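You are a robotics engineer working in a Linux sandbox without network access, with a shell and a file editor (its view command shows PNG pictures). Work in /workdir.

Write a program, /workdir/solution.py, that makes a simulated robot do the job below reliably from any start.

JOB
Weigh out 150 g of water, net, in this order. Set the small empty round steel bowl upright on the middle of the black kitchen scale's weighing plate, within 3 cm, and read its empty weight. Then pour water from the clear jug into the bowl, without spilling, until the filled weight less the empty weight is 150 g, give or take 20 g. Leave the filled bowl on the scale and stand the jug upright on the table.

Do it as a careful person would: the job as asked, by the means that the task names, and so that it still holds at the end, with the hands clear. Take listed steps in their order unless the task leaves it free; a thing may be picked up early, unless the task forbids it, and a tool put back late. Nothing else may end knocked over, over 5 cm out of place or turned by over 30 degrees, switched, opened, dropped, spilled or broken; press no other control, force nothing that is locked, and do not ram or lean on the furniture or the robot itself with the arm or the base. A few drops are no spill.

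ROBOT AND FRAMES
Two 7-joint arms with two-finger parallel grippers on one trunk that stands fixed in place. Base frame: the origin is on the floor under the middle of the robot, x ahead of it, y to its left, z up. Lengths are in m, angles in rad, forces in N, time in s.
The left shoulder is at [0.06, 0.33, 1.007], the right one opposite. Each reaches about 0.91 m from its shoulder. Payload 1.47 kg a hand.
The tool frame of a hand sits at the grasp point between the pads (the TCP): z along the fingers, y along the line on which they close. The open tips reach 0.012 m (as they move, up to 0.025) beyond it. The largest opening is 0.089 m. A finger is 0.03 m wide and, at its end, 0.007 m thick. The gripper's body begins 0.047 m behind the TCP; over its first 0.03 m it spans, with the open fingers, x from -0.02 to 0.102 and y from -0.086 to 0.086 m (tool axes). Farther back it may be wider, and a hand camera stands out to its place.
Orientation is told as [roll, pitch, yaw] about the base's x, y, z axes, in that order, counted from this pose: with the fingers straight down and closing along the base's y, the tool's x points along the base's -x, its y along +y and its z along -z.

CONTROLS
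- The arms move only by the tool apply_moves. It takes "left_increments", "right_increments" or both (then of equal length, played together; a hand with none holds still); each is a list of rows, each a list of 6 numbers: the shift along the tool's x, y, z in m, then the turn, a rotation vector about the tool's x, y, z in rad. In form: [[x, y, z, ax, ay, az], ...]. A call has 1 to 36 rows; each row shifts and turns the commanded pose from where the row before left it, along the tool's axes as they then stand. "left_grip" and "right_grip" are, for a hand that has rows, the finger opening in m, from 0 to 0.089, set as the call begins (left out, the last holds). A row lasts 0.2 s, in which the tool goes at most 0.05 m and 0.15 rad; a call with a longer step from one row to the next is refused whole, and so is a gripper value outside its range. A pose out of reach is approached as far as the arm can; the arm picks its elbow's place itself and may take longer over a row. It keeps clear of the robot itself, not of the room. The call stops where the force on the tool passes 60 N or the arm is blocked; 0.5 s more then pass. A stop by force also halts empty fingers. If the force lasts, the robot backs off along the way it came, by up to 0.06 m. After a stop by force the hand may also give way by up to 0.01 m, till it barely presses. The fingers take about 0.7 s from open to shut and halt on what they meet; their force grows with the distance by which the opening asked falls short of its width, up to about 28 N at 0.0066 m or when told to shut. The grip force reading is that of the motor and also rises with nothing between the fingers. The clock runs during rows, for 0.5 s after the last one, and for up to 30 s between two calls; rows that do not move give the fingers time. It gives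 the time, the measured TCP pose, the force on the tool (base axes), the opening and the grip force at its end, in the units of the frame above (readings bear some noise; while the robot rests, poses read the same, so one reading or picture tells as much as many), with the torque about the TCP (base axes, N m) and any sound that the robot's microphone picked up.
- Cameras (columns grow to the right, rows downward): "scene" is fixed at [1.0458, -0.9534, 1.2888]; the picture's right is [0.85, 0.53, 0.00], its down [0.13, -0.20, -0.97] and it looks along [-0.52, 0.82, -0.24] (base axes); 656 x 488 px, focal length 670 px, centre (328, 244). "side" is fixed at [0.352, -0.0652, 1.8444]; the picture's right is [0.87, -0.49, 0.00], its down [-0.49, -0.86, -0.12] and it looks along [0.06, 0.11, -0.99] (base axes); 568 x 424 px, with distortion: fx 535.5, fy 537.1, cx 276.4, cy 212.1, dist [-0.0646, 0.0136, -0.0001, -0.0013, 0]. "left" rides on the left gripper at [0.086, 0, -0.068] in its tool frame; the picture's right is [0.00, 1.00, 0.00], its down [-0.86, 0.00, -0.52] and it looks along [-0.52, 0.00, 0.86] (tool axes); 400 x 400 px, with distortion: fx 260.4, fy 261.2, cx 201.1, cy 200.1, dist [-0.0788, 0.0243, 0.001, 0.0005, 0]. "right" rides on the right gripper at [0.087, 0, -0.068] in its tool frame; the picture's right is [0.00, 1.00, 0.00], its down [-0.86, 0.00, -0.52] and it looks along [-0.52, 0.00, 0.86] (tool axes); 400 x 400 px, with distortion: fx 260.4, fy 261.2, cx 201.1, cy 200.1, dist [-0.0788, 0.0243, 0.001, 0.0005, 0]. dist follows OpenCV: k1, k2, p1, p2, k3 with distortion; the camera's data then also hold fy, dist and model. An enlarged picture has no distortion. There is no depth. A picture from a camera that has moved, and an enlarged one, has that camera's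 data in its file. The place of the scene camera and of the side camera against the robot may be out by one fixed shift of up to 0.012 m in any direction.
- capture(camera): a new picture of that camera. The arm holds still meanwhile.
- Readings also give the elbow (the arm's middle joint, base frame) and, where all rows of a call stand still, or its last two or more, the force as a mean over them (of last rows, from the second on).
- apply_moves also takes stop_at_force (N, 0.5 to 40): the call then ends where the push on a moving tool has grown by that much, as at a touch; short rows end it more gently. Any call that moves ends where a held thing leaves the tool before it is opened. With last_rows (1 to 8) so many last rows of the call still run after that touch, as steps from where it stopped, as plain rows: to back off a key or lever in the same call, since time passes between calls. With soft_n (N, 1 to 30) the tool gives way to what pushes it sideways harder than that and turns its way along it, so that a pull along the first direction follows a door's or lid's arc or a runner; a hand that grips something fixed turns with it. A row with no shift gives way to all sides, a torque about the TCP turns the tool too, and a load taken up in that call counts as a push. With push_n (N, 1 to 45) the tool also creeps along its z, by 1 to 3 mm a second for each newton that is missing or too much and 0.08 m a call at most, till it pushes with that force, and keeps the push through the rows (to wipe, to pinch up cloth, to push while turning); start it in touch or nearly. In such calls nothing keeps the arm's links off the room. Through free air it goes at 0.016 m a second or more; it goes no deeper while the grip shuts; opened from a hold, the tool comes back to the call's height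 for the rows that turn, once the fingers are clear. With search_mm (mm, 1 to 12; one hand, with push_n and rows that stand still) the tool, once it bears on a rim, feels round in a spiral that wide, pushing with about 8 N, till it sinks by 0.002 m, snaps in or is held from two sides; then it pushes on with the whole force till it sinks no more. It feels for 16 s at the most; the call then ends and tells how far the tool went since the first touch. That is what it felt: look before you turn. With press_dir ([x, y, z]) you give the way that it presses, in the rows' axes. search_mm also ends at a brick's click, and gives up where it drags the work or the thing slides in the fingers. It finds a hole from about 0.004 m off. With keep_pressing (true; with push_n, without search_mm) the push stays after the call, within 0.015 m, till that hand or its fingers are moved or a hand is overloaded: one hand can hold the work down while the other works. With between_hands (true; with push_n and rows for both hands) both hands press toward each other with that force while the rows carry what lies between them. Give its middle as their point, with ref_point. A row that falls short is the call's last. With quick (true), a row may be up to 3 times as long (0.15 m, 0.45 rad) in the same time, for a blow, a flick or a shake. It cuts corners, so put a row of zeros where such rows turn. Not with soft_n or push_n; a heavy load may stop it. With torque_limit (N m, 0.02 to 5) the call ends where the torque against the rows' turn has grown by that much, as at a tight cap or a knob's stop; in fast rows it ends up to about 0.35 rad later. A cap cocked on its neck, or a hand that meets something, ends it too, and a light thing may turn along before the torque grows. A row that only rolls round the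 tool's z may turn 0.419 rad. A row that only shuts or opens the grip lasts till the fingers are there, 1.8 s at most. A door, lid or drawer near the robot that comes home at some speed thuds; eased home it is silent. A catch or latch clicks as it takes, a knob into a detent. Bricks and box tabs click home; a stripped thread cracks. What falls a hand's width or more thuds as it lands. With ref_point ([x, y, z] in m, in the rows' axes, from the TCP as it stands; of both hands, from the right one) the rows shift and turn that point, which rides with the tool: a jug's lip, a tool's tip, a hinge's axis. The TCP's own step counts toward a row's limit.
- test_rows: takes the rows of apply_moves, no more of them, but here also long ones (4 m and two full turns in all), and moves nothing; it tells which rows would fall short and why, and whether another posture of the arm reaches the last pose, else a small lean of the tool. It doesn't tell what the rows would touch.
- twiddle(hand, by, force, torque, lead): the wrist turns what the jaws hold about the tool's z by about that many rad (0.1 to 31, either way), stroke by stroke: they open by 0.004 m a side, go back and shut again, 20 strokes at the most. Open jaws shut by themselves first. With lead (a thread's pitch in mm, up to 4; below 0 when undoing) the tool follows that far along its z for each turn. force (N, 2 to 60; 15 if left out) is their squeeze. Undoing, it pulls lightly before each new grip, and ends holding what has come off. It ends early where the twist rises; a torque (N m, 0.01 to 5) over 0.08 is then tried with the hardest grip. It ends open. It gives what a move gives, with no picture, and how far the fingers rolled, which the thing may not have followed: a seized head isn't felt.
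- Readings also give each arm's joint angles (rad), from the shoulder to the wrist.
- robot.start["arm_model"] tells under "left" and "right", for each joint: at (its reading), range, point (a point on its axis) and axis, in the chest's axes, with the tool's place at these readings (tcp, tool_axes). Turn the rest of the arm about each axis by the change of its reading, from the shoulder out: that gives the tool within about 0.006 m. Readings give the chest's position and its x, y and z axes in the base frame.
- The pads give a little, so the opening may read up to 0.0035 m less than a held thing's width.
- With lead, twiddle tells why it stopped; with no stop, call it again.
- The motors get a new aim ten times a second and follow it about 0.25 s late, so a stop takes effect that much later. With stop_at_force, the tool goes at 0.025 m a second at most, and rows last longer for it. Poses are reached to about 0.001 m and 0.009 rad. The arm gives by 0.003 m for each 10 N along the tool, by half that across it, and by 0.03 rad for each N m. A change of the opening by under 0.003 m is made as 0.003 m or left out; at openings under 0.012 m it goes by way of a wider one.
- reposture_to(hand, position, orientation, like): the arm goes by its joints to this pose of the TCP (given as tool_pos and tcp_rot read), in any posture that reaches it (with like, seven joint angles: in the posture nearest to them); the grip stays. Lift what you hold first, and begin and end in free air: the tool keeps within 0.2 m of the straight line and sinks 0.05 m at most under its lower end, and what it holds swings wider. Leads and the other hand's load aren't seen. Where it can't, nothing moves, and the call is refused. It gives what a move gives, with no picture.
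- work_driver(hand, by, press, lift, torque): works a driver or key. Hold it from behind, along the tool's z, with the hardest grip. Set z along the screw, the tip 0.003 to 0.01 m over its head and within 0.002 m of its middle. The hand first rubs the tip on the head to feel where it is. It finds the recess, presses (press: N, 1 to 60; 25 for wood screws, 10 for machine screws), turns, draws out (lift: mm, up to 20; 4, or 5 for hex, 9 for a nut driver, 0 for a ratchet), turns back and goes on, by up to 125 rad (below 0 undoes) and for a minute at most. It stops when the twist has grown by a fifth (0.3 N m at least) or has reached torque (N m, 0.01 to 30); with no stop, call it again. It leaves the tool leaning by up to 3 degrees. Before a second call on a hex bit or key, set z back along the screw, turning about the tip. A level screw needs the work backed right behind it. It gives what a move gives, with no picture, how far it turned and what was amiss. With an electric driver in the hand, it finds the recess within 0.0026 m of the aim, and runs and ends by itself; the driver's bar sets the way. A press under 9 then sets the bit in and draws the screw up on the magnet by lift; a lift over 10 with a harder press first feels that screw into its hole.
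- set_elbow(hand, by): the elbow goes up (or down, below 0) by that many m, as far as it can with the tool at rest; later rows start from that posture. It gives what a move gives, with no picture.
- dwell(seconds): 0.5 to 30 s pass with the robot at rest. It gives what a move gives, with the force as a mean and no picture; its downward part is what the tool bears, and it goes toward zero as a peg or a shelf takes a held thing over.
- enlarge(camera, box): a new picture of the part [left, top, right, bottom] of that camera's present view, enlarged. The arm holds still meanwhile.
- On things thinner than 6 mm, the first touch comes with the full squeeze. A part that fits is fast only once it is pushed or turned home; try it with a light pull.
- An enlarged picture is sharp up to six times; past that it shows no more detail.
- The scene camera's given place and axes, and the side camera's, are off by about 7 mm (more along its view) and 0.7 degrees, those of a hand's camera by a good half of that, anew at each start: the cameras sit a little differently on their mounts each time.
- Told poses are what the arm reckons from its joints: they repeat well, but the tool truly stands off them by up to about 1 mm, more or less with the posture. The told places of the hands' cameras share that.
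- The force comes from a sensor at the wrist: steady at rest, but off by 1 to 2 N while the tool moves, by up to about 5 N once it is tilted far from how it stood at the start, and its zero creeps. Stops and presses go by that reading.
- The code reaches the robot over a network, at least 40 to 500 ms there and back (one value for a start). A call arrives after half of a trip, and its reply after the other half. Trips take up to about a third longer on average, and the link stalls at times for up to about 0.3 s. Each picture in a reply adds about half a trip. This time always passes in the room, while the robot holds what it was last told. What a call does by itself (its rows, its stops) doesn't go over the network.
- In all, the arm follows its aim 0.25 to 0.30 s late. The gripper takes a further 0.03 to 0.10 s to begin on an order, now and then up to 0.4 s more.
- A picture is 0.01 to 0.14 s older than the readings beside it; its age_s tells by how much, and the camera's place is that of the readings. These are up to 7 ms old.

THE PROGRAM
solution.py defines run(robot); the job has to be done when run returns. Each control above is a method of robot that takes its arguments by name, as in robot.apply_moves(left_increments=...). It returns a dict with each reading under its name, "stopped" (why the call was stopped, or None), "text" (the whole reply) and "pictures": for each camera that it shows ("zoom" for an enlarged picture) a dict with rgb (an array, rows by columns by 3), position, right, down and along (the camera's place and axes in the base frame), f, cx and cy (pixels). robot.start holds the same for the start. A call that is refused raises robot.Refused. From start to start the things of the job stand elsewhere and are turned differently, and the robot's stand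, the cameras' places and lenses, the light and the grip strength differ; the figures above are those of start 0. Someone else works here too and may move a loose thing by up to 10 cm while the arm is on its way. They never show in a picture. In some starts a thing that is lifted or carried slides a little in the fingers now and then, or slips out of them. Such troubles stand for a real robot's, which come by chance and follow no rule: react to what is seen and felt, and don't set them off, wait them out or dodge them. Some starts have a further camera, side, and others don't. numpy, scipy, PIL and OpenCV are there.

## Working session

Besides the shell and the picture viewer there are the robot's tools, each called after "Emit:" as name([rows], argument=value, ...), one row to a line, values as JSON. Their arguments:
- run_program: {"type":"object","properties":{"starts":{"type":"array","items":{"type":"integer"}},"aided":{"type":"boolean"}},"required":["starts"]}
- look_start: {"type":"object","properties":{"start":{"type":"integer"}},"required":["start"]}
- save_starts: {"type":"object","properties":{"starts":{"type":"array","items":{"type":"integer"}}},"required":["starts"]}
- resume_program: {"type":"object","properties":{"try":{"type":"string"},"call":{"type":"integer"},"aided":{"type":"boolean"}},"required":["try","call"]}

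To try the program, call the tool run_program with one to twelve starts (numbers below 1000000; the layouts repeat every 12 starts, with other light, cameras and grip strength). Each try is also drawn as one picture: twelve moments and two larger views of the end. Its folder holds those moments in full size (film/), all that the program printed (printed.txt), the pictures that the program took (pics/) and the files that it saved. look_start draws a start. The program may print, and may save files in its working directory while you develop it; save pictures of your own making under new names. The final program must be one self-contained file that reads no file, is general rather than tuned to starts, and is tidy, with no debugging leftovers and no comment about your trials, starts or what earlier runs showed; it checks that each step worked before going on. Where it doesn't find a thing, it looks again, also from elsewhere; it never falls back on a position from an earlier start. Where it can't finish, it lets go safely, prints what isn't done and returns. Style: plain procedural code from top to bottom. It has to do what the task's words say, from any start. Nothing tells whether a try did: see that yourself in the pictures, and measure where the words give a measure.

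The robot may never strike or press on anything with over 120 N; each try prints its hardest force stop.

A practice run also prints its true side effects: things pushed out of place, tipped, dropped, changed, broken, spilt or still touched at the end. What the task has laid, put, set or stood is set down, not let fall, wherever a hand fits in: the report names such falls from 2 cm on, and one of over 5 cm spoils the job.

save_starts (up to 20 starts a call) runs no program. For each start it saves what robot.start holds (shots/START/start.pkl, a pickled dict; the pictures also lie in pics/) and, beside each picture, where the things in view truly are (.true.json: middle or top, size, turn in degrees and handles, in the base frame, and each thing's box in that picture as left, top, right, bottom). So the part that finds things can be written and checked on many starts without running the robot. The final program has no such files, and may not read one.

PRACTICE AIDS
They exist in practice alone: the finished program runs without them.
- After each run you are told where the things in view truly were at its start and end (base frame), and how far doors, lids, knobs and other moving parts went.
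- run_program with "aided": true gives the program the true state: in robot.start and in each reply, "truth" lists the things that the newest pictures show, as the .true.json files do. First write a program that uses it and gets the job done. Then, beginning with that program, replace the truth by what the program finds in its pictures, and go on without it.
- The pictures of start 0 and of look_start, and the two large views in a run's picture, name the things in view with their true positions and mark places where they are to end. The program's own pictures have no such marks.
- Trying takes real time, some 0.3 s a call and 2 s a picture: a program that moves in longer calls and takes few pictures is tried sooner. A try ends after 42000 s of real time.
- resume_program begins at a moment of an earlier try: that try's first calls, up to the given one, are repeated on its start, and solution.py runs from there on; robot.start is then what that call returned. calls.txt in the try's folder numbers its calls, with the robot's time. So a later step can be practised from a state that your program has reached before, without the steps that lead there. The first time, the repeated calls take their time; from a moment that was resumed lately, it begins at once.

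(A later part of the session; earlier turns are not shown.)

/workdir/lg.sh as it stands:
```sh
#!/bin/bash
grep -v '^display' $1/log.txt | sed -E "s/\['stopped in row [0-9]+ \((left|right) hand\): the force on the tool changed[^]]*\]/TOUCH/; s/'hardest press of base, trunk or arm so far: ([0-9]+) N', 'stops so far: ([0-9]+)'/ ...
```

```bash
cd /workdir && cat src/d_task.py
```

```text
# ---------------------------------------------------------------- the bowl

def feel_table(robot):
    """Find the things, touch a free spot between them, and find them again on the height that is felt."""
    survey(robot, "scale", "bowl", "jug")
    for _ in range(ATTEMPTS):
        hand, pose = plan_touch()
        grip(robot, hand, 0)
        touched = (travel(robot, hand, shifted(pose, up=.16)) and probe(robot, hand, shifted(pose, up=.025))
                   and lower_to_touch(robot, hand))
        tips = pose_in(state, hand)[0] - SHUT_TIPS * UP
        if touched:
            LOG('felt',tips)
            for place in places.values():
                place[2] = table["height"] = tips[2]
        survey(robot, "scale", "bowl", "jug")
        if touched and clearance(tips, posts(*places)) > .015:
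            table["corner"] = np.min(list(places.values()), 0)[:2]
            return
    raise RuntimeError("the table could not be felt")


def carry_bowl(robot):
    """One attempt to carry the bowl by its rim, low over the table, onto the middle of the plate."""
    way = route(places["bowl"][:2], places["scale"][:2], posts("jug"), posts("bowl"))
    hand, holds = plan_bowl(way)
    if not (travel(robot, hand, shifted(rim_pose(places["bowl"], *holds[0]), back=.09))
            and confirm(robot, "bowl", hand) and not has_moved(robot, "jug")):
        return
    bowl = places["bowl"]
    pose = rim_pose(bowl, *holds[0])
    grip(robot, hand, AJAR)
    move(robot, hand, shifted(pose, back=.07))
    probe(robot, hand, pose)
    if np.linalg.norm(pose_in(state, hand)[0] - pose[0]) < .02 and take_hold(robot, hand, .005, .025):
        lifted, halfway, over_plate = (
            rim_pose(np.r_[stop, table["height"] + SCALE_HEIGHT + .02, bowl[3:]], *hold)
            for stop, hold in zip([bowl[:2], *way[1:]], holds))
        if (move(robot, hand, lifted, speed=.06) and move(robot, hand, halfway, speed=.14)
                and move(robot, hand, over_plate, speed=.14) and not has_moved(robot, "scale")):
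            places["bowl"] = np.r_[point_on(places["scale"], SCALE_HEIGHT * UP), bowl[3:]]
        elif holding(hand):
            move(robot, hand, halfway, speed=.14)
            move(robot, hand, lifted, speed=.14)
    let_go(robot, hand)


def put_bowl_on_scale(robot):
    """Carry the bowl over, the jug first if it crowds the plate, till the bowl is seen on the middle."""
    for _ in range(ATTEMPTS):
        scale, jug = places["scale"], places["jug"]
        if clearance(scale[:3], posts("jug")) < BOWL_RADIUS + .01:
            away = bearing(jug - scale)
            spot = scale[:3] + rot("z", away) @ [max(apart(jug, scale), .2), 0, 0]
            shift_jug(robot, spot[:2], away + np.copysign(90 * DEG, wrap(jug[3] - away)))
        else:
            carry_bowl(robot)
        review(robot)
        LOG('bowl off',apart(places["bowl"], places["scale"]))
        if apart(places["bowl"], places["scale"]) < .017:
            return
    raise RuntimeError("the bowl would not go onto the middle of the plate")


# ---------------------------------------------------------------- the jug

def brace_jug(robot, hand, hold):
    """Straddle the handle from above, slide the fingertips up to the jug's wall, and shut them."""
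    jug = places["jug"]
    above, astride, braced = (jug_pose(hold, point_on(jug, offset), jug[3])
                              for offset in ((-.012, 0, .055), (-.012, 0, 0), (.006, 0, 0)))
    grip(robot, hand, AJAR)
    return (move(robot, hand, above) and probe(robot, hand, astride) and grip(robot, hand, .032) < .036
            and move(robot, hand, braced, speed=.02) and take_hold(robot, hand, .016, .028))


def shift_jug(robot, spot, yaw):
    """One attempt to take the jug, just clear of the table, to a spot and a heading."""
    hand, hold, stops = plan_jug(spot, yaw)
    if not (travel(robot, hand, jug_pose(hold, point_on(places["jug"], (-.012, 0, .07)), places["jug"][3]))
            and confirm(robot, "jug", hand)):
        return False
    jug = places["jug"]
    stops[(stops == stops[0]).all(1)] = *point_on(jug, (.006, 0, 0))[:2], jug[3]
    carried = brace_jug(robot, hand, hold) and all(
        move(robot, hand, jug_pose(hold, np.r_[x, y, jug[2] + .015], heading), speed=.12, about=-hold[0] @ hold[1])
        for x, y, heading in stops)
    if holding(hand):
        lower_to_touch(robot, hand)
    grip(robot, hand, AJAR)
    position, axes = pose_in(state, hand)
    spout = axes @ hold[1][0]
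    places["jug"] = np.r_[(position - spout * hold[0][0] * jug[4])[:2], jug[2], bearing(spout), jug[4]]
    move(robot, hand, (position - .012 * spout + .14 * UP, axes), speed=.1)
    grip(robot, hand, WIDE)
    return carried and confirm(robot, "jug", hand)


def hook_jug(robot):
    """One attempt to put a finger through the jug's handle."""
    pose = jug_pose(HOOK, places["jug"][:3], places["jug"][3])
    stand_by(robot, "right")
    grip(robot, "left", HOOK_OPENING)
    if (travel(robot, "left", shifted(pose, up=.16, back=.045))
            and move(robot, "left", shifted(pose, up=.08, back=.045))
            and probe(robot, "left", shifted(pose, back=.045)) and not has_moved(robot, "jug")):
        if probe(robot, "left", pose):
            return True
        let_go(robot, "left", HOOK_OPENING)
    return False


def pouring_pose(yaw, tilt):
    """The lip a little short of the bowl's middle, and as low as the jug's wall over the rim allows."""
    slope = tilt + 4 * DEG
    over_rim = (.054 * np.cos(slope) + .01) / np.sin(slope)
    lip = places["bowl"][:3] + places["bowl"][4] * rot("z", yaw) @ [-.04, 0, .072 + over_rim]
    return jug_pose(HOOK, lip, yaw, tilt, LIP)


def load_on(robot, hand):
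    return -robot.dwell(seconds=1)[hand + "_ft_force"][2]


def tip_jug(robot, yaw, first_drop, empty, net):
    """Tip the jug about its lip, in ever smaller steps, till the scale shows the net weight; then tip it back."""
    lip = places["jug"][4] * (LIP - HOOK[0]) @ HOOK[1]
    start = pose_in(state, "left")
    tilt = first_drop - 10 * DEG
    while move(robot, "left", pouring_pose(yaw, tilt), speed=.08, turn=.25, about=lip, rest=4):
        grams = weigh(robot)
        LOG('POUR %.1f'%(tilt/DEG), grams and grams-empty, state['clock'])
        if grams is None or grams - empty < net - 5 or tilt > first_drop + 24 * DEG:
            break
        gain, net = grams - empty - net, grams - empty
        if net + .6 * gain >= NET - 3:      # some water is still on its way
            break
        tilt += np.clip((NET - net - gain) / 50, .4, 2.5) * DEG
    if holding("left"):
        move(robot, "left", pouring_pose(yaw, tilt - 15 * DEG), turn=.5, about=lip, rest=6)
        move(robot, "left", start, speed=.1, turn=.4, about=lip)


def pour(robot, empty):
    """Lift the hooked jug to the bowl, pour, and stand it back where it was."""
    jug = places["jug"]
    yaw = bearing(places["bowl"][:3] - SHOULDER["left"]) + 50 * DEG
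    lifted = jug_pose(HOOK, jug[:3] + .035 * UP, jug[3])
    beside = jug_pose(HOOK, places["bowl"][:3] + rot("z", yaw) @ [-.1, 0, .15], yaw, 15 * DEG, LIP)
    net = steady_weight(robot) - empty
    unloaded = load_on(robot, "left")
    if take_hold(robot, "left", .007, .015) and move(robot, "left", lifted, speed=.05):
        newtons = np.clip(load_on(robot, "left") - unloaded, 3, 9)
        first_drop = (85 - 6 * newtons) * DEG       # a fuller jug runs sooner
        LOG('first drop',first_drop/DEG)
        if move(robot, "left", beside, speed=.1, turn=.3) and not has_moved(robot, "bowl"):
            tip_jug(robot, yaw, first_drop, empty, net)
        if holding("left"):
            move(robot, "left", lifted, speed=.1, turn=.4)
    let_go(robot, "left", HOOK_OPENING)


def fill_bowl(robot, empty):
    """Bring the jug to a spot where it can be hooked, and pour until there is enough.  Gives the net weight."""
    for _ in range(ATTEMPTS):
        stand_by(robot, "right")
        spot = hooking_spot()
        ready = apart(places["jug"], spot) < .03 and abs(wrap(places["jug"][3] - HOOK_YAW)) < 12 * DEG
        if (ready or shift_jug(robot, spot, HOOK_YAW)) and hook_jug(robot):
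            pour(robot, empty)
            net = steady_weight(robot) - empty
            if net >= NET - TOLERANCE + 3:
                return net
        review(robot)
        if apart(places["bowl"], places["scale"]) > .024:
            put_bowl_on_scale(robot)
    raise RuntimeError("not enough water could be poured")


# ---------------------------------------------------------------- the job

def run(robot):
    state.update(robot.start)
    places.clear()
    mount_errors.update({name: np.zeros(3) for name in CAMERAS})
    table["height"] = TABLE_GUESS
    to_do = ["set the bowl on the scale", "read its empty weight", "pour the water", "check the bowl and the jug"]
    try:
        for hand in ("right", "left"):
            stand_by(robot, hand)
            mount_errors[hand] = mount_error(robot.capture(camera=hand)["pictures"][hand], pose_in(state, hand))
        LOG('mounts',mount_errors)
        feel_table(robot)

        put_bowl_on_scale(robot)
        to_do.pop(0)

        empty = steady_weight(robot)
        if empty == 0:
            raise RuntimeError("the scale does not bear the bowl")
        print(f"The empty bowl weighs {empty} g.")
        to_do.pop(0)

        net = fill_bowl(robot, empty)
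        if net > NET + TOLERANCE:
            raise RuntimeError(f"{net} g went into the bowl, which is too much")
        to_do.pop(0)

        review(robot)
        if apart(places["bowl"], places["scale"]) > .03:
            raise RuntimeError("the bowl has left the middle of the plate")
        print(f"Done: the filled bowl weighs {empty + net} g, {net} g net, and the jug stands on the table.")
    except (RuntimeError, robot.Refused) as trouble:
        print(f"Stopped: {trouble}.  Not done: {'; '.join(to_do)}.")
        for hand in SIDE:
            let_go(robot, hand)
            stand_by(robot, hand)
```

```bash
cd /workdir && cat lc.sh; ./lc.sh runs/019_start68 220 | head -120; ls runs/019_start68
```

```text
#!/bin/bash
./lg.sh $1 | sed -E 's/ q \[[^]]*\]//; s/ e-?[0-9.]+ [0-9]+s//' | cut -c1-${2:-170}
R 5.4 [.36,-.38,1.21] F [-1.0,-.2,-.9] gap .0888 
L 8.5 [.36,.15,1.2] F [-.2,-.6,-.2] gap .0888 
mounts {'left': array([-.00212035, .003385 , .00145118]),'right': array([ 5.11076678e-03,-6.63339337e-05,-5.00456419e-03]),'scene': array([.,.,.])}
sighting scale [.635,.175,.82,.14,1.0] 1.27
look 1 scale [.635,.175] l .64 [-3,-2] y-1 s0.97 | r .70 [-9,-15] y0 s0.96 | s .62 [-10,-24] y1 s0.96
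sighting bowl [.515,-.13,.82,.0,1.0] 1.48
look 2 bowl [.515,-.13] l .61 [-7,5] y0 s0.98 | r .57 [-5,-7] y0 s0.98 | s .51 [0,-2] y0 s0.98
sighting jug [.475,.155,.82,.0,1.0] .98
look 3 jug [.475,.155] l .60 [-4,2] y-0 s0.98 | r .45 [-6,-9] y1 s0.98 | s .44 [-8,-7] y1 s0.98
r 37.6 [.36,-.38,1.21] F [-1.0,-.6,-.8] gap .0 
R 40.8 [.625,-.016,1.051] F [-.2,-.1,-.1] gap .0 
r 42.6 [.624,-.017,1.004] F [.0,.1,.0] gap .0 
r 49.3 [.625,-.017,.869] F [-.1,-.6,.3] gap .0 <bowl [.597,-.066,.853] foot .812 yaw -18.0 tilt 0>
r 51.9 [.625,-.016,.858] F [-.5,-.5,.0] gap .0 TOUCH <bowl [.6,-.062,.853] foot .812 yaw -18.0 tilt 0>
felt [ .6253 -.0157 .8327]
r 54.8 [.625,-.017,1.05] F [-.4,-.4,-.2] gap .0 
R 58.0 [.359,-.38,1.21] F [-.9,-.2,-.8] gap .0 
r 59.7 [.36,-.38,1.21] F [-.9,-.3,-.6] gap .0888 
look 4 scale [.645,.178] l .61 [-17,0] y-0 s0.97 | r .33 [-29,27] y1 s0.96 | s .30 [-26,45] y2 s0.94
look 5 bowl [.515,-.123] l .06 [-77,-57] y0 s1.01 | r .12 [-62,-62] y0 s0.98 | s .10 [-58,-73] y0 s0.99
sighting bowl [.58,-.07,.833,.0,1.0] 1.17
look 6 bowl [.58,-.07] l .60 [-16,9] y0 s0.95 | r .56 [-15,-21] y0 s0.95 | s .53 [-11,-11] y0 s0.96
look 7 jug [.473,.154] l .57 [-10,2] y1 s0.96 | r .45 [-11,-29] y1 s0.94 | s .46 [-13,-13] y1 s0.95
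r 77.4 [.36,-.38,1.21] F [-1.1,-.3,-.9] gap .0 
R 80.9 [.486,.03,1.05] F [-.3,-.1,.1] gap .0 
r 83.4 [.487,.032,1.018] F [-.1,-.3,.2] gap .0 
r 89.6 [.486,.031,.9] F [.2,-.8,.9] gap .0 TOUCH 
r 92.1 [.487,.032,1.05] F [-.2,.1,-.1] gap .0 
R 94.8 [.359,-.38,1.21] F [-1.4,-.7,-.7] gap .0 
r 96.5 [.36,-.38,1.21] F [-1.2,-.5,-.8] gap .0888 
look 8 scale [.631,.18] l .64 [-14,-2] y-1 s0.94 | r .33 [-28,27] y1 s0.96 | s .28 [-30,-29] y0 s1.07
look 9 bowl [.584,-.053] l .58 [-16,9] y0 s0.95 | r .57 [-14,-20] y0 s0.95 | s .52 [-12,6] y0 s0.96
look 10 jug [.467,.154] l .58 [-10,2] y1 s0.96 | r .45 [-11,-29] y2 s0.94 | s .44 [-14,-4] y1 s0.95
r 108.0 [.36,-.38,1.21] F [-1.4,-.5,-.6] gap .0 
R 111.6 [.501,.071,1.051] F [-.5,-.2,.0] gap .0 
r 114.1 [.5,.074,1.017] F [.0,.0,-.3] gap .0 
r 117.3 [.501,.073,.976] F [-.1,-.6,1.0] gap .0 TOUCH 
r 119.2 [.5,.073,1.05] F [-.3,.2,-.2] gap .0 
R 121.9 [.36,-.38,1.21] F [-1.1,-.1,-.4] gap .0 
r 123.6 [.36,-.38,1.21] F [-1.2,-.3,-.5] gap .0888 
look 11 scale [.634,.178] l .63 [-14,-2] y-1 s0.95 | r .33 [-29,27] y1 s0.96 | s .27 [-29,-24] y1 s1.07
look 12 bowl [.584,-.053] l .57 [-16,9] y0 s0.95 | r .58 [-15,-21] y0 s0.95 | s .53 [-12,11] y0 s0.96
look 13 jug [.467,.153] l .57 [-10,2] y1 s0.96 | r .46 [-11,-29] y2 s0.94 | s .45 [-14,-3] y1 s0.95
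r 135.7 [.36,-.38,1.21] F [-.9,-.3,-.2] gap .0 
R 138.4 [.501,.073,1.05] F [.1,.3,-.2] gap .0 
r 140.1 [.501,.072,1.018] F [-.2,-.1,.1] gap .0 
r 143.4 [.501,.072,.976] F [-.1,-.2,.9] gap .0 TOUCH 
r 145.3 [.5,.072,1.05] F [-.3,.1,.1] gap .0 
R 148.0 [.36,-.38,1.21] F [-1.1,-.2,-.6] gap .0 
r 149.7 [.36,-.38,1.21] F [-1.0,-.1,-.9] gap .0888 
look 14 scale [.634,.178] l .64 [-14,-2] y-1 s0.94 | r .33 [-28,27] y-0 s0.96 | s .26 [-30,-22] y-0 s1.06
look 15 bowl [.584,-.053] l .57 [-16,9] y0 s0.95 | r .57 [-15,-21] y0 s0.95 | s .53 [-12,12] y0 s0.96
look 16 jug [.467,.153] l .57 [-10,2] y1 s0.96 | r .45 [-11,-30] y1 s0.94 | s .45 [-14,-2] y1 s0.95
r 161.4 [.36,-.38,1.21] F [-1.5,-.1,-.8] gap .0 
R 164.1 [.5,.073,1.049] F [-.3,.0,-.1] gap .0 
r 165.8 [.501,.072,1.019] F [-.3,.3,-.1] gap .0 
r 169.2 [.502,.072,.976] F [.0,.2,.2] gap .0 TOUCH 
r 171.1 [.501,.072,1.05] F [-.2,.1,-.1] gap .0 
R 173.8 [.36,-.38,1.21] F [-1.1,-.4,-.8] gap .0 
r 175.5 [.36,-.38,1.21] F [-1.2,.1,-.6] gap .0888 
look 17 scale [.634,.178] l .64 [-15,-2] y-0 s0.95 | r .33 [-28,27] y1 s0.96 | s .28 [-30,-23] y1 s1.08
look 18 bowl [.584,-.053] l .57 [-16,9] y0 s0.95 | r .58 [-15,-21] y0 s0.95 | s .53 [-12,12] y0 s0.96
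look 19 jug [.467,.153] l .57 [-10,2] y1 s0.96 | r .45 [-11,-29] y1 s0.94 | s .45 [-14,-2] y1 s0.95
r 187.0 [.36,-.38,1.21] F [-1.2,-.1,-.8] gap .0 
R 190.6 [.501,.071,1.05] F [-.1,-.1,-.1] gap .0 
r 193.1 [.5,.074,1.018] F [-.1,.2,.3] gap .0 
r 196.4 [.5,.074,.976] F [-.1,-.4,1.2] gap .0 TOUCH 
r 198.3 [.5,.074,1.05] F [.3,.0,.0] gap .0 
R 201.0 [.36,-.38,1.21] F [-1.1,-.2,-.4] gap .0 
r 203.0 [.36,-.38,1.21] F [-1.1,-.2,-.6] gap .0888 
look 20 scale [.633,.178] l .64 [-15,-2] y-0 s0.95 | r .33 [-28,27] y0 s0.96 | s .27 [-28,-20] y1 s1.05
look 21 bowl [.584,-.053] l .57 [-16,9] y0 s0.95 | r .58 [-15,-21] y0 s0.95 | s .53 [-12,12] y0 s0.96
look 22 jug [.467,.153] l .58 [-9,2] y0 s0.96 | r .45 [-11,-29] y2 s0.94 | s .45 [-14,-2] y1 s0.95
r 214.7 [.36,-.38,1.21] F [-1.3,-.1,-.8] gap .0 
R 217.4 [.501,.074,1.05] F [-.2,-.1,.1] gap .0 
r 219.1 [.501,.072,1.017] F [-.1,.0,.1] gap .0 
r 222.4 [.502,.071,.976] F [.2,-.1,.6] gap .0 TOUCH 
r 224.3 [.501,.071,1.05] F [-.4,.0,.0] gap .0 
R 226.9 [.36,-.38,1.21] F [-.9,-.2,-.9] gap .0 
r 228.7 [.36,-.38,1.21] F [-1.0,-.1,-1.1] gap .0888 
look 23 scale [.633,.178] l .64 [-15,-2] y-1 s0.95 | r .33 [-27,27] y-0 s0.96 | s .27 [-41,-8] y1 s0.94
look 24 bowl [.584,-.053] l .57 [-16,9] y0 s0.95 | r .58 [-15,-21] y0 s0.95 | s .53 [-12,12] y0 s0.96
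look 25 jug [.467,.153] l .58 [-9,2] y0 s0.96 | r .44 [-11,-29] y1 s0.94 | s .44 [-14,-2] y1 s0.95
r 240.0 [.36,-.38,1.21] F [-.8,.1,-1.0] gap .0 
R 243.6 [.501,.072,1.05] F [-.3,.0,.3] gap .0 
r 246.1 [.5,.073,1.018] F [-.3,.1,.0] gap .0 
r 249.3 [.501,.073,.976] F [.0,-.5,1.2] gap .0 TOUCH 
r 251.4 [.5,.073,1.05] F [-.4,-.2,.0] gap .0 
R 254.1 [.359,-.38,1.21] F [-1.2,-.3,-.5] gap .0 
r 255.9 [.36,-.38,1.21] F [-1.0,-.1,-.7] gap .0888 
look 26 scale [.633,.178] l .64 [-14,-2] y-1 s0.95 | r .33 [-29,27] y1 s0.96 | s .27 [-39,-6] y1 s0.93
look 27 bowl [.584,-.053] l .57 [-16,9] y0 s0.95 | r .56 [-15,-21] y0 s0.95 | s .53 [-12,13] y0 s0.96
look 28 jug [.467,.153] l .57 [-9,2] y0 s0.96 | r .45 [-11,-30] y1 s0.94 | s .44 [-14,-2] y1 s0.95
l 267.8 [.352,.15,1.249] F [.0,-.2,-.1] gap .0888 
L 269.2 [.36,.15,1.2] F [-.2,-.2,.1] gap .0888 
r 271.6 [.348,-.401,1.253] F [-1.4,-.2,-.5] gap .0888 
R 272.9 [.36,-.381,1.209] F [-1.2,-.2,-.4] gap .0888 
calls.txt
film
film.png
log.txt
look_01_scale.pkl
look_02_bowl.pkl
look_03_jug.pkl
look_04_scale.pkl
look_05_bowl.pkl
look_06_bowl.pkl
look_07_jug.pkl
look_08_scale.pkl
look_09_bowl.pkl
look_10_jug.pkl
look_11_scale.pkl
look_12_bowl.pkl
look_13_jug.pkl
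look_14_scale.pkl
look_15_bowl.pkl
look_16_jug.pkl
look_17_scale.pkl
look_18_bowl.pkl
look_19_jug.pkl
look_20_scale.pkl
look_21_bowl.pkl
look_22_jug.pkl
look_23_scale.pkl
look_24_bowl.pkl
look_25_jug.pkl
look_26_scale.pkl
look_27_bowl.pkl
look_28_jug.pkl
pics
printed.txt
solution.py
```

```bash
cd /workdir; cat src/x_fault.py src/x_dry.py src/z_log.py
```

```text
# dev: inject wrong beliefs and early releases to exercise the recovery paths
_rng=[None]; _done=set()
def _once(k,p=1):
    if _rng[0] is None: _rng[0]=np.random.default_rng(int(abs(sum(mount_errors['left']))*1e7))
    if k in _done: return False
    _done.add(k); return _rng[0].random()<p
def _off(th):
    a=_rng[0].uniform(0,7); d=_rng[0].uniform(.03,.08)*np.r_[np.cos(a),np.sin(a)]; places[th]=places[th].copy(); places[th][:2]+=d; LOG('FAULT',th,d.round(3))
def _wrap(name,th,p):
    f=globals()[name]
    def g(*a,**k):
        if _once(name,p): _off(th)
        return f(*a,**k)
    globals()[name]=g
_wrap('carry_bowl','scale',.5); _wrap('shift_jug','jug',.6); _wrap('hook_jug','jug',1); _wrap('pour','bowl',.5)
_mv=move
def move(robot,hand,goal,**k):
    if holding(hand) and k.get('speed') in (.14,.12) and apart(goal[0],pose_in(state,hand)[0])>.04 and _once('drop%s'%k['speed'],.6):
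        p=pose_in(state,hand); _mv(robot,hand,(p[0]+_rng[0].uniform(.3,.9)*(goal[0]-p[0]),p[1]),**k); LOG('FAULT drop'); grip(robot,hand,.058); return False
    return _mv(robot,hand,goal,**k)
# dry run: never tilt far enough to pour
_pp=pouring_pose; _w=weigh; _k=[0]
def pouring_pose(yaw,tilt):
    _k[0]=150; return _pp(yaw,min(tilt,44*DEG))
def weigh(robot):
    g=_w(robot); return g and g+_k[0]


# ======== DEV ONLY
import pickle, time
_log=open('log.txt','w'); TRUE={}
def LOG(*a): print(*a,file=_log,flush=True)
def true_place(n):
    t=TRUE[{'bowl':'steel bowl','jug':'drinking water jug','scale':'portion scale pan'}[n]]
    if n=='bowl': return np.array([*t['centre'][:2],t['foot_top_z'][0],0,1])
    if n=='scale': return np.array([*t['top'][:2],t['top'][2]-.018,t['yaw']*DEG,1])
    a=t['yaw']*DEG+np.pi
    return np.array([t['centre'][0]+.0125*np.cos(a),t['centre'][1]+.0125*np.sin(a),t['foot_top_z'][0],a,1])
_n=[0]
def LOOKLOG(thing,guess,pictures,fits):
    _n[0]+=1
    try: T=true_place(thing)
    except KeyError: T=guess
    LOG('look',_n[0],thing,np.round(guess[:2],3).tolist(),' | '.join('%s %.2f %s y%.0f s%.2f'%(c[0],s,np.round((P-T)[:2]*1000).astype(int).tolist(),wrap(P[3]-T[3])/DEG,P[4]) for c,(s,P) in zip(pictures,fits)))
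    pickle.dump((thing,guess,pictures,fits,T),open('look_%02d_%s.pkl'%(_n[0],thing),'wb'))
class Spy:
    def __init__(s,r): s.r=r; s.start=r.start; s.Refused=r.Refused; s.see(r.start); s.elb=0; s.t={}; s.text=''
    def see(s,r):
        out=''
        for t in r.get('truth',[]):
            o=TRUE.get(t['name']); TRUE[t['name']]=t; k='centre' if 'centre' in t else 'top'
            if o and t['name'] in('steel bowl','drinking water jug','portion scale pan') and (np.abs(np.subtract(o[k],t[k])).max()>.0015 or o.get('tilt')!=t.get('tilt')):
                out+=f" <{t['name'][-4:]} {t[k]} foot {t.get('foot_top_z',[0])[0]} yaw {t['yaw']} tilt {t.get('tilt')}>"
        return out
    def __getattr__(s,n):
        def f(**kw):
            t0=time.time(); r=getattr(s.r,n)(**kw); s.t[n]=s.t.get(n,0)+time.time()-t0; out=s.see(r)
            if n in('apply_moves','reposture_to'):
                s.text=r['text']; h=kw['hand'] if 'hand' in kw else 'left' if 'left_increments' in kw else 'right'; s.elb=max(s.elb,r['left_elbow'][1])
                extra=[l[:90] for l in r['text'].split('\n') if not l.startswith(('clock','left_','right_','chest')) and 'allow a turn' not in l]
                LOG(h[0].upper() if 'hand' in kw else h[0],r['clock'],np.round(r[h+'_tool_pos'],3).tolist(),'F',r[h+'_ft_force'],'gap',r[h+'_finger_gap'],'q',np.round(r[h+'_joint angles'],1).tolist(),'e%.2f'%r[h+'_elbow'][1],'%.0fs'%(time.time()-t0),extra or '',out)
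            elif out: LOG(n,out)
            return r
        return f
_run=run
def run(robot):
    t=time.time(); s=Spy(robot)
    _run(s); print('real %.0f s, elbow %.2f'%(time.time()-t,s.elb),{k:round(v) for k,v in s.t.items()},[l for l in s.text.split('\n') if 'so far' in l])
```

```bash
cd /workdir && ./lc.sh runs/019_start63 200 | grep -v '^sighting' | head -110
```

```text
R 5.3 [.36,-.38,1.21] F [-.3,.2,-.1] gap .0887 
L 7.7 [.36,.15,1.2] F [.8,.3,-.2] gap .0887 
mounts {'left': array([-.00158732, .00041919, .00479632]),'right': array([-.00031729,-.00176391, .00222665]),'scene': array([.,.,.])}
look 1 scale [.695,.04] l .50 [-3,-3] y0 s0.98 | r .84 [-2,-6] y0 s0.98 | s .74 [7,5] y0 s1.00
look 2 bowl [.58,-.27] r .57 [-2,-2] y0 s0.99 | s .62 [-1,3] y0 s1.02
look 3 jug [.465,.045] l .46 [-4,-2] y-1 s1.00 | r .54 [-4,-9] y0 s1.00 | s .47 [-5,10] y-2 s1.01
r 29.4 [.36,-.38,1.21] F [.1,.0,-.3] gap .0 
R 34.1 [.481,-.129,1.05] F [-.1,-.1,-.1] gap .0 
r 35.6 [.482,-.129,1.004] F [-.4,.0,-.1] gap .0 
r 42.0 [.482,-.129,.87] F [-.1,-.1,.2] gap .0 
r 45.7 [.482,-.129,.841] F [-.1,.0,.5] gap .0 TOUCH 
felt [ .4821 -.1289 .8158]
r 48.2 [.482,-.128,1.05] F [.3,-.1,.1] gap .0 
R 52.9 [.36,-.381,1.21] F [-.2,-.3,.1] gap .0 
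r 54.3 [.36,-.38,1.21] F [-.3,.2,.0] gap .0887 
look 4 scale [.698,.04] l .49 [1,-4] y0 s0.99 | r .84 [2,-1] y0 s0.99 | s .74 [1,0] y0 s1.01
look 5 bowl [.579,-.275] r .58 [0,0] y0 s1.00 | s .61 [-3,-3] y0 s1.02
look 6 jug [.462,.048] l .46 [-3,-3] y-2 s1.01 | r .54 [-2,-3] y0 s1.01 | s .45 [-4,6] y-1 s1.03
FAULT scale [.003 .074]
plan right [[230.0,-90.0],[230.0,-90.0]] .12 [[.581,-.273],[.716,.047],[.705,.112]]
R 63.2 [.505,-.364,1.05] F [.1,-.3,-.1] gap .0887 
r 65.2 [.504,-.364,.944] F [-.1,.1,.0] gap .0887 
look 7 bowl [.581,-.273] r .58 [2,1] y0 s1.01 | s .55 [-1,-6] y0 s1.02
look 8 jug [.463,.047] l .46 [-2,-3] y-1 s1.01 | r .31 [-4,4] y-1 s1.04 | s .48 [-3,-2] y-1 s1.03
r 70.0 [.504,-.364,.945] F [.0,.2,.0] gap .058 
r 71.2 [.511,-.357,.927] F [.0,-.1,.1] gap .058 
r 75.2 [.53,-.335,.863] F [-.1,.0,-.1] gap .058 
r 76.7 [.53,-.335,.863] F [-.2,-.4,.4] gap .0113 <bowl [.582,-.276,.859] foot .814 yaw -168.0 tilt 2>
r 78.5 [.529,-.337,.9] F [.0,-.4,-2.5] gap .0107 <bowl [.58,-.278,.896] foot .852 yaw -168.0 tilt 2>
r 81.3 [.619,-.124,.9] F [-.1,-.2,-2.5] gap .0107 <bowl [.671,-.064,.896] foot .852 yaw -168.0 tilt 2>
FAULT drop
r 82.5 [.619,-.124,.9] F [-.2,-.2,-1.0] gap .058 <bowl [.662,-.075,.876] foot .833 yaw -169.0 tilt 1>
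r 84.6 [.605,-.14,.946] F [.1,-.2,-.1] gap .058 <bowl [.661,-.075,.875] foot .834 yaw -169.0 tilt 0>
r 86.4 [.606,-.14,1.05] F [-.1,-.3,.1] gap .058 
R 88.2 [.36,-.38,1.21] F [.0,-.6,-.1] gap .058 
r 89.4 [.36,-.38,1.21] F [-.1,-.3,.1] gap .0887 
look 9 bowl [.583,-.272] r .09 [-52,-224] y0 s1.05 | s .04 [-59,-171] y0 s1.04
look 10 bowl [.68,-.07] l .47 [17,-15] y0 s1.05 | r .58 [18,20] y0 s1.05 | s .61 [0,25] y0 s1.06
look 11 bowl [.678,-.09] l .46 [17,-14] y0 s1.05 | r .55 [18,19] y0 s1.05 | s .43 [4,16] y0 s1.08
look 12 jug [.463,.047] l .47 [-2,-3] y-1 s1.01 | r .54 [-2,-3] y0 s1.01 | s .47 [4,-17] y-1 s1.03
look 13 scale [.705,.112] l .15 [11,57] y9 s0.94 | r .25 [7,74] y-4 s1.05 | s .38 [-16,30] y8 s0.98
look 14 scale [.67,.095] l .19 [-4,53] y20 s0.95 | r .27 [-28,47] y9 s0.92 | s .40 [-47,38] y7 s0.93
look 15 scale [.695,.06] l .18 [3,-2] y0 s0.96 | r .42 [-8,-4] y2 s1.06 | s .41 [-14,33] y4 s0.95
look 16 scale [.705,.115] l .18 [2,55] y22 s1.01 | r .27 [-22,49] y7 s0.95 | s .38 [-25,39] y10 s0.98
bowl off .2034777395114143
plan right [[230.0,-90.0],[230.0,-90.0]] .12 [[.678,-.089],[.713,.051],[.705,.112]]
R 118.2 [.599,-.184,1.05] F [.0,-.6,-.3] gap .0887 
r 120.0 [.599,-.183,.948] F [-.1,-.1,.1] gap .0887 
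look 17 bowl [.678,-.089] l .46 [17,-14] y0 s1.05 | r .51 [2,18] y0 s1.09 | s .56 [4,15] y0 s1.05
look 18 jug [.464,.047] l .43 [-2,-3] y-74 s1.01 | r .34 [-2,3] y-74 s1.00 | s .30 [-7,-1] y-75 s0.94
r 125.0 [.599,-.183,.948] F [-.2,-.1,.2] gap .058 
r 126.2 [.604,-.178,.93] F [-.2,.0,-.1] gap .058 
r 130.0 [.622,-.156,.866] F [-.3,-1.1,1.1] gap .058 <bowl [.661,-.075,.875] foot .832 yaw -169.0 tilt 1>
r 131.3 [.623,-.155,.87] F [-.3,-.1,3.7] gap .0116 <bowl [.669,-.09,.874] foot .822 yaw -177.0 tilt 7>
r 132.9 [.621,-.157,.9] F [.1,-.5,-2.5] gap .0099 <bowl [.665,-.093,.895] foot .846 yaw -177.0 tilt 4>
r 135.2 [.658,-.016,.904] F [-.4,-.5,-2.4] gap .0099 <bowl [.703,.048,.9] foot .852 yaw -177.0 tilt 4>
r 136.8 [.649,.045,.904] F [.1,-.1,-2.5] gap .0107 <bowl [.695,.109,.899] foot .855 yaw -177.0 tilt 2>
look 19 scale [.705,.112] l .12 [13,38] y5 s0.92 | r .31 [4,25] y-1 s1.00 | s .26 [17,101] y1 s1.02
look 20 scale [.7,.04] l .29 [2,-4] y-1 s1.00 | r .36 [5,25] y-1 s1.00 | s .61 [7,-13] y0 s1.01
r 151.0 [.657,-.016,.904] F [.1,.0,-2.0] gap .0104 <bowl [.702,.048,.9] foot .855 yaw -177.0 tilt 2>
r 153.2 [.622,-.156,.903] F [-.6,-.1,-2.2] gap .0104 <bowl [.667,-.092,.899] foot .855 yaw -177.0 tilt 2>
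r 156.6 [.623,-.156,.879] F [.0,-.3,-.8] gap .0104 TOUCH <bowl [.668,-.092,.876] foot .832 yaw -177.0 tilt 2>
r 157.8 [.623,-.156,.879] F [-.4,-.6,-.3] gap .058 <bowl [.665,-.102,.872] foot .813 yaw -176.0 tilt 11>
r 160.1 [.61,-.172,.925] F [-.5,-.2,-.4] gap .058 <bowl [.665,-.106,.87] foot .805 yaw -176.0 tilt 14>
r 162.1 [.609,-.172,1.05] F [-.1,-.4,-.6] gap .058 
R 164.0 [.36,-.38,1.21] F [-.1,-.1,-.6] gap .058 
r 165.2 [.36,-.38,1.21] F [.1,-.2,-.3] gap .0887 
look 21 bowl [.678,-.089] l .21 [1,-11] y0 s1.00 | r .40 [34,43] y0 s0.98 | s .38 [2,47] y0 s1.00
look 22 bowl [.675,-.12] l .24 [5,-17] y0 s0.94 | r .32 [2,9] y0 s1.06 | s .34 [4,-4] y0 s1.04
look 23 bowl [.68,-.08] l .20 [14,-3] y0 s1.03 | r .38 [34,44] y0 s0.98 | s .38 [2,46] y0 s1.00
look 24 bowl [.65,-.05] l .09 [-30,26] y0 s1.04 | r .27 [10,41] y0 s1.05 | s .39 [2,46] y0 s1.00
R 174.4 [.459,-.202,1.2] F [-.4,-.4,.2] gap .0887 
L 175.9 [.461,.171,1.2] F [.5,.6,-.5] gap .0887 
look 25 bowl [.678,-.089] l .23 [24,-10] y0 s0.94 | r .45 [3,-10] y0 s0.96 | s .39 [1,46] y0 s1.00
look 26 bowl [.668,-.116] l .27 [6,-36] y0 s1.06 | r .46 [2,-10] y0 s0.95 | s .32 [3,-3] y0 s1.05
R 180.4 [.36,-.38,1.21] F [-.5,-.4,-.2] gap .0887 
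L 181.9 [.36,.15,1.2] F [.0,.4,.0] gap .0887 
look 27 jug [.464,.047] l .48 [0,-4] y-1 s1.01 | r .54 [-2,-4] y0 s1.01 | s .48 [1,-11] y-1 s1.03
look 28 scale [.705,.112] l .13 [6,26] y-0 s0.97 | r .28 [7,64] y0 s1.03 | s .26 [-13,51] y2 s0.92
look 29 scale [.69,-.04] l .14 [-8,-79] y-1 s0.94 | r .33 [-26,-82] y-4 s0.92 | s .39 [-2,-52] y1 s1.08
look 30 scale [.73,-.035] l .14 [13,-102] y4 s0.96 | r .25 [21,-90] y-4 s0.94 | s .37 [5,-52] y0 s1.03
look 31 scale [.65,-.035] l .20 [-52,-84] y19 s0.95 | r .29 [-26,-91] y10 s0.97 | s .31 [-26,-48] y17 s1.08
bowl off .2318045614474428
plan right [[230.0,-90.0],[230.0,-90.0]] .13 [[.667,-.116],[.712,.054],[.705,.112]]
R 205.7 [.594,-.203,1.05] F [-.5,-.2,.0] gap .0887 
r 207.5 [.593,-.204,.941] F [-.3,-.1,.0] gap .0887 
look 32 bowl [.667,-.116] l .23 [16,-14] y0 s0.97 | r .37 [0,-6] y0 s1.03 | s .33 [9,-11] y0 s1.08
r 210.4 [.593,-.204,1.051] F [-.5,-.6,-.2] gap .0887 
R 212.3 [.36,-.38,1.21] F [-.3,-.5,-.2] gap .0887 
look 33 bowl [.667,-.116] l .24 [15,-14] y0 s0.97 | r .31 [0,4] y0 s1.06 | s .33 [2,1] y0 s1.05
look 34 bowl [.67,-.12] l .23 [3,-19] y0 s0.96 | r .33 [5,10] y0 s1.08 | s .34 [9,-12] y0 s1.06
look 35 bowl [.68,-.08] l .18 [14,-3] y0 s1.02 | r .38 [34,43] y0 s0.98 | s .39 [1,50] y0 s1.00
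look 36 bowl [.65,-.05] l .09 [-29,29] y0 s1.04 | r .26 [8,45] y0 s1.06 | s .39 [1,49] y0 s1.00
R 220.5 [.46,-.199,1.2] F [-.6,-.7,.2] gap .0887 
L 221.9 [.461,.17,1.2] F [.1,.7,-.3] gap .0887 
look 37 bowl [.667,-.116] l .27 [5,-35] y0 s1.06 | r .45 [2,-10] y0 s0.95 | s .33 [7,-8] y0 s1.07
R 224.7 [.36,-.38,1.21] F [-.2,-.8,-.3] gap .0887 
L 226.2 [.36,.15,1.2] F [.1,.7,-.1] gap .0887 
look 38 jug [.466,.047] l .47 [0,-4] y-1 s1.00 | r .51 [1,2] y0 s0.99 | s .47 [0,-6] y-1 s1.03
look 39 scale [.705,.112] l .15 [5,29] y1 s0.99 | r .27 [6,61] y-0 s1.01 | s .27 [-17,53] y6 s0.91
look 40 scale [.69,-.035] l .15 [-15,-66] y4 s1.04 | r .34 [-25,-81] y-5 s0.92 | s .39 [4,-48] y0 s1.05
look 41 scale [.65,-.035] l .21 [-51,-80] y18 s0.98 | r .31 [-26,-92] y9 s0.95 | s .31 [-25,-49] y17 s1.07
look 42 scale [.73,-.04] l .16 [11,-86] y-8 s0.98 | r .29 [8,-76] y-17 s0.99 | s .36 [4,-45] y-2 s1.07
bowl off .2318045614474428
plan right [[230.0,-90.0],[230.0,-90.0]] .13 [[.667,-.116],[.712,.054],[.705,.112]]
R 248.5 [.594,-.204,1.05] F [-.5,-.4,-.2] gap .0887 
r 250.3 [.594,-.204,.941] F [-.4,-.6,.2] gap .0887 
look 43 bowl [.667,-.116] l .23 [10,-14] y0 s0.94 | r .38 [1,-5] y0 s1.02 | s .33 [7,-8] y0 s1.06
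r 253.2 [.593,-.204,1.051] F [-.3,-.3,-.5] gap .0887 
R 255.0 [.36,-.38,1.21] F [-.6,-.2,-.4] gap .0887 
```

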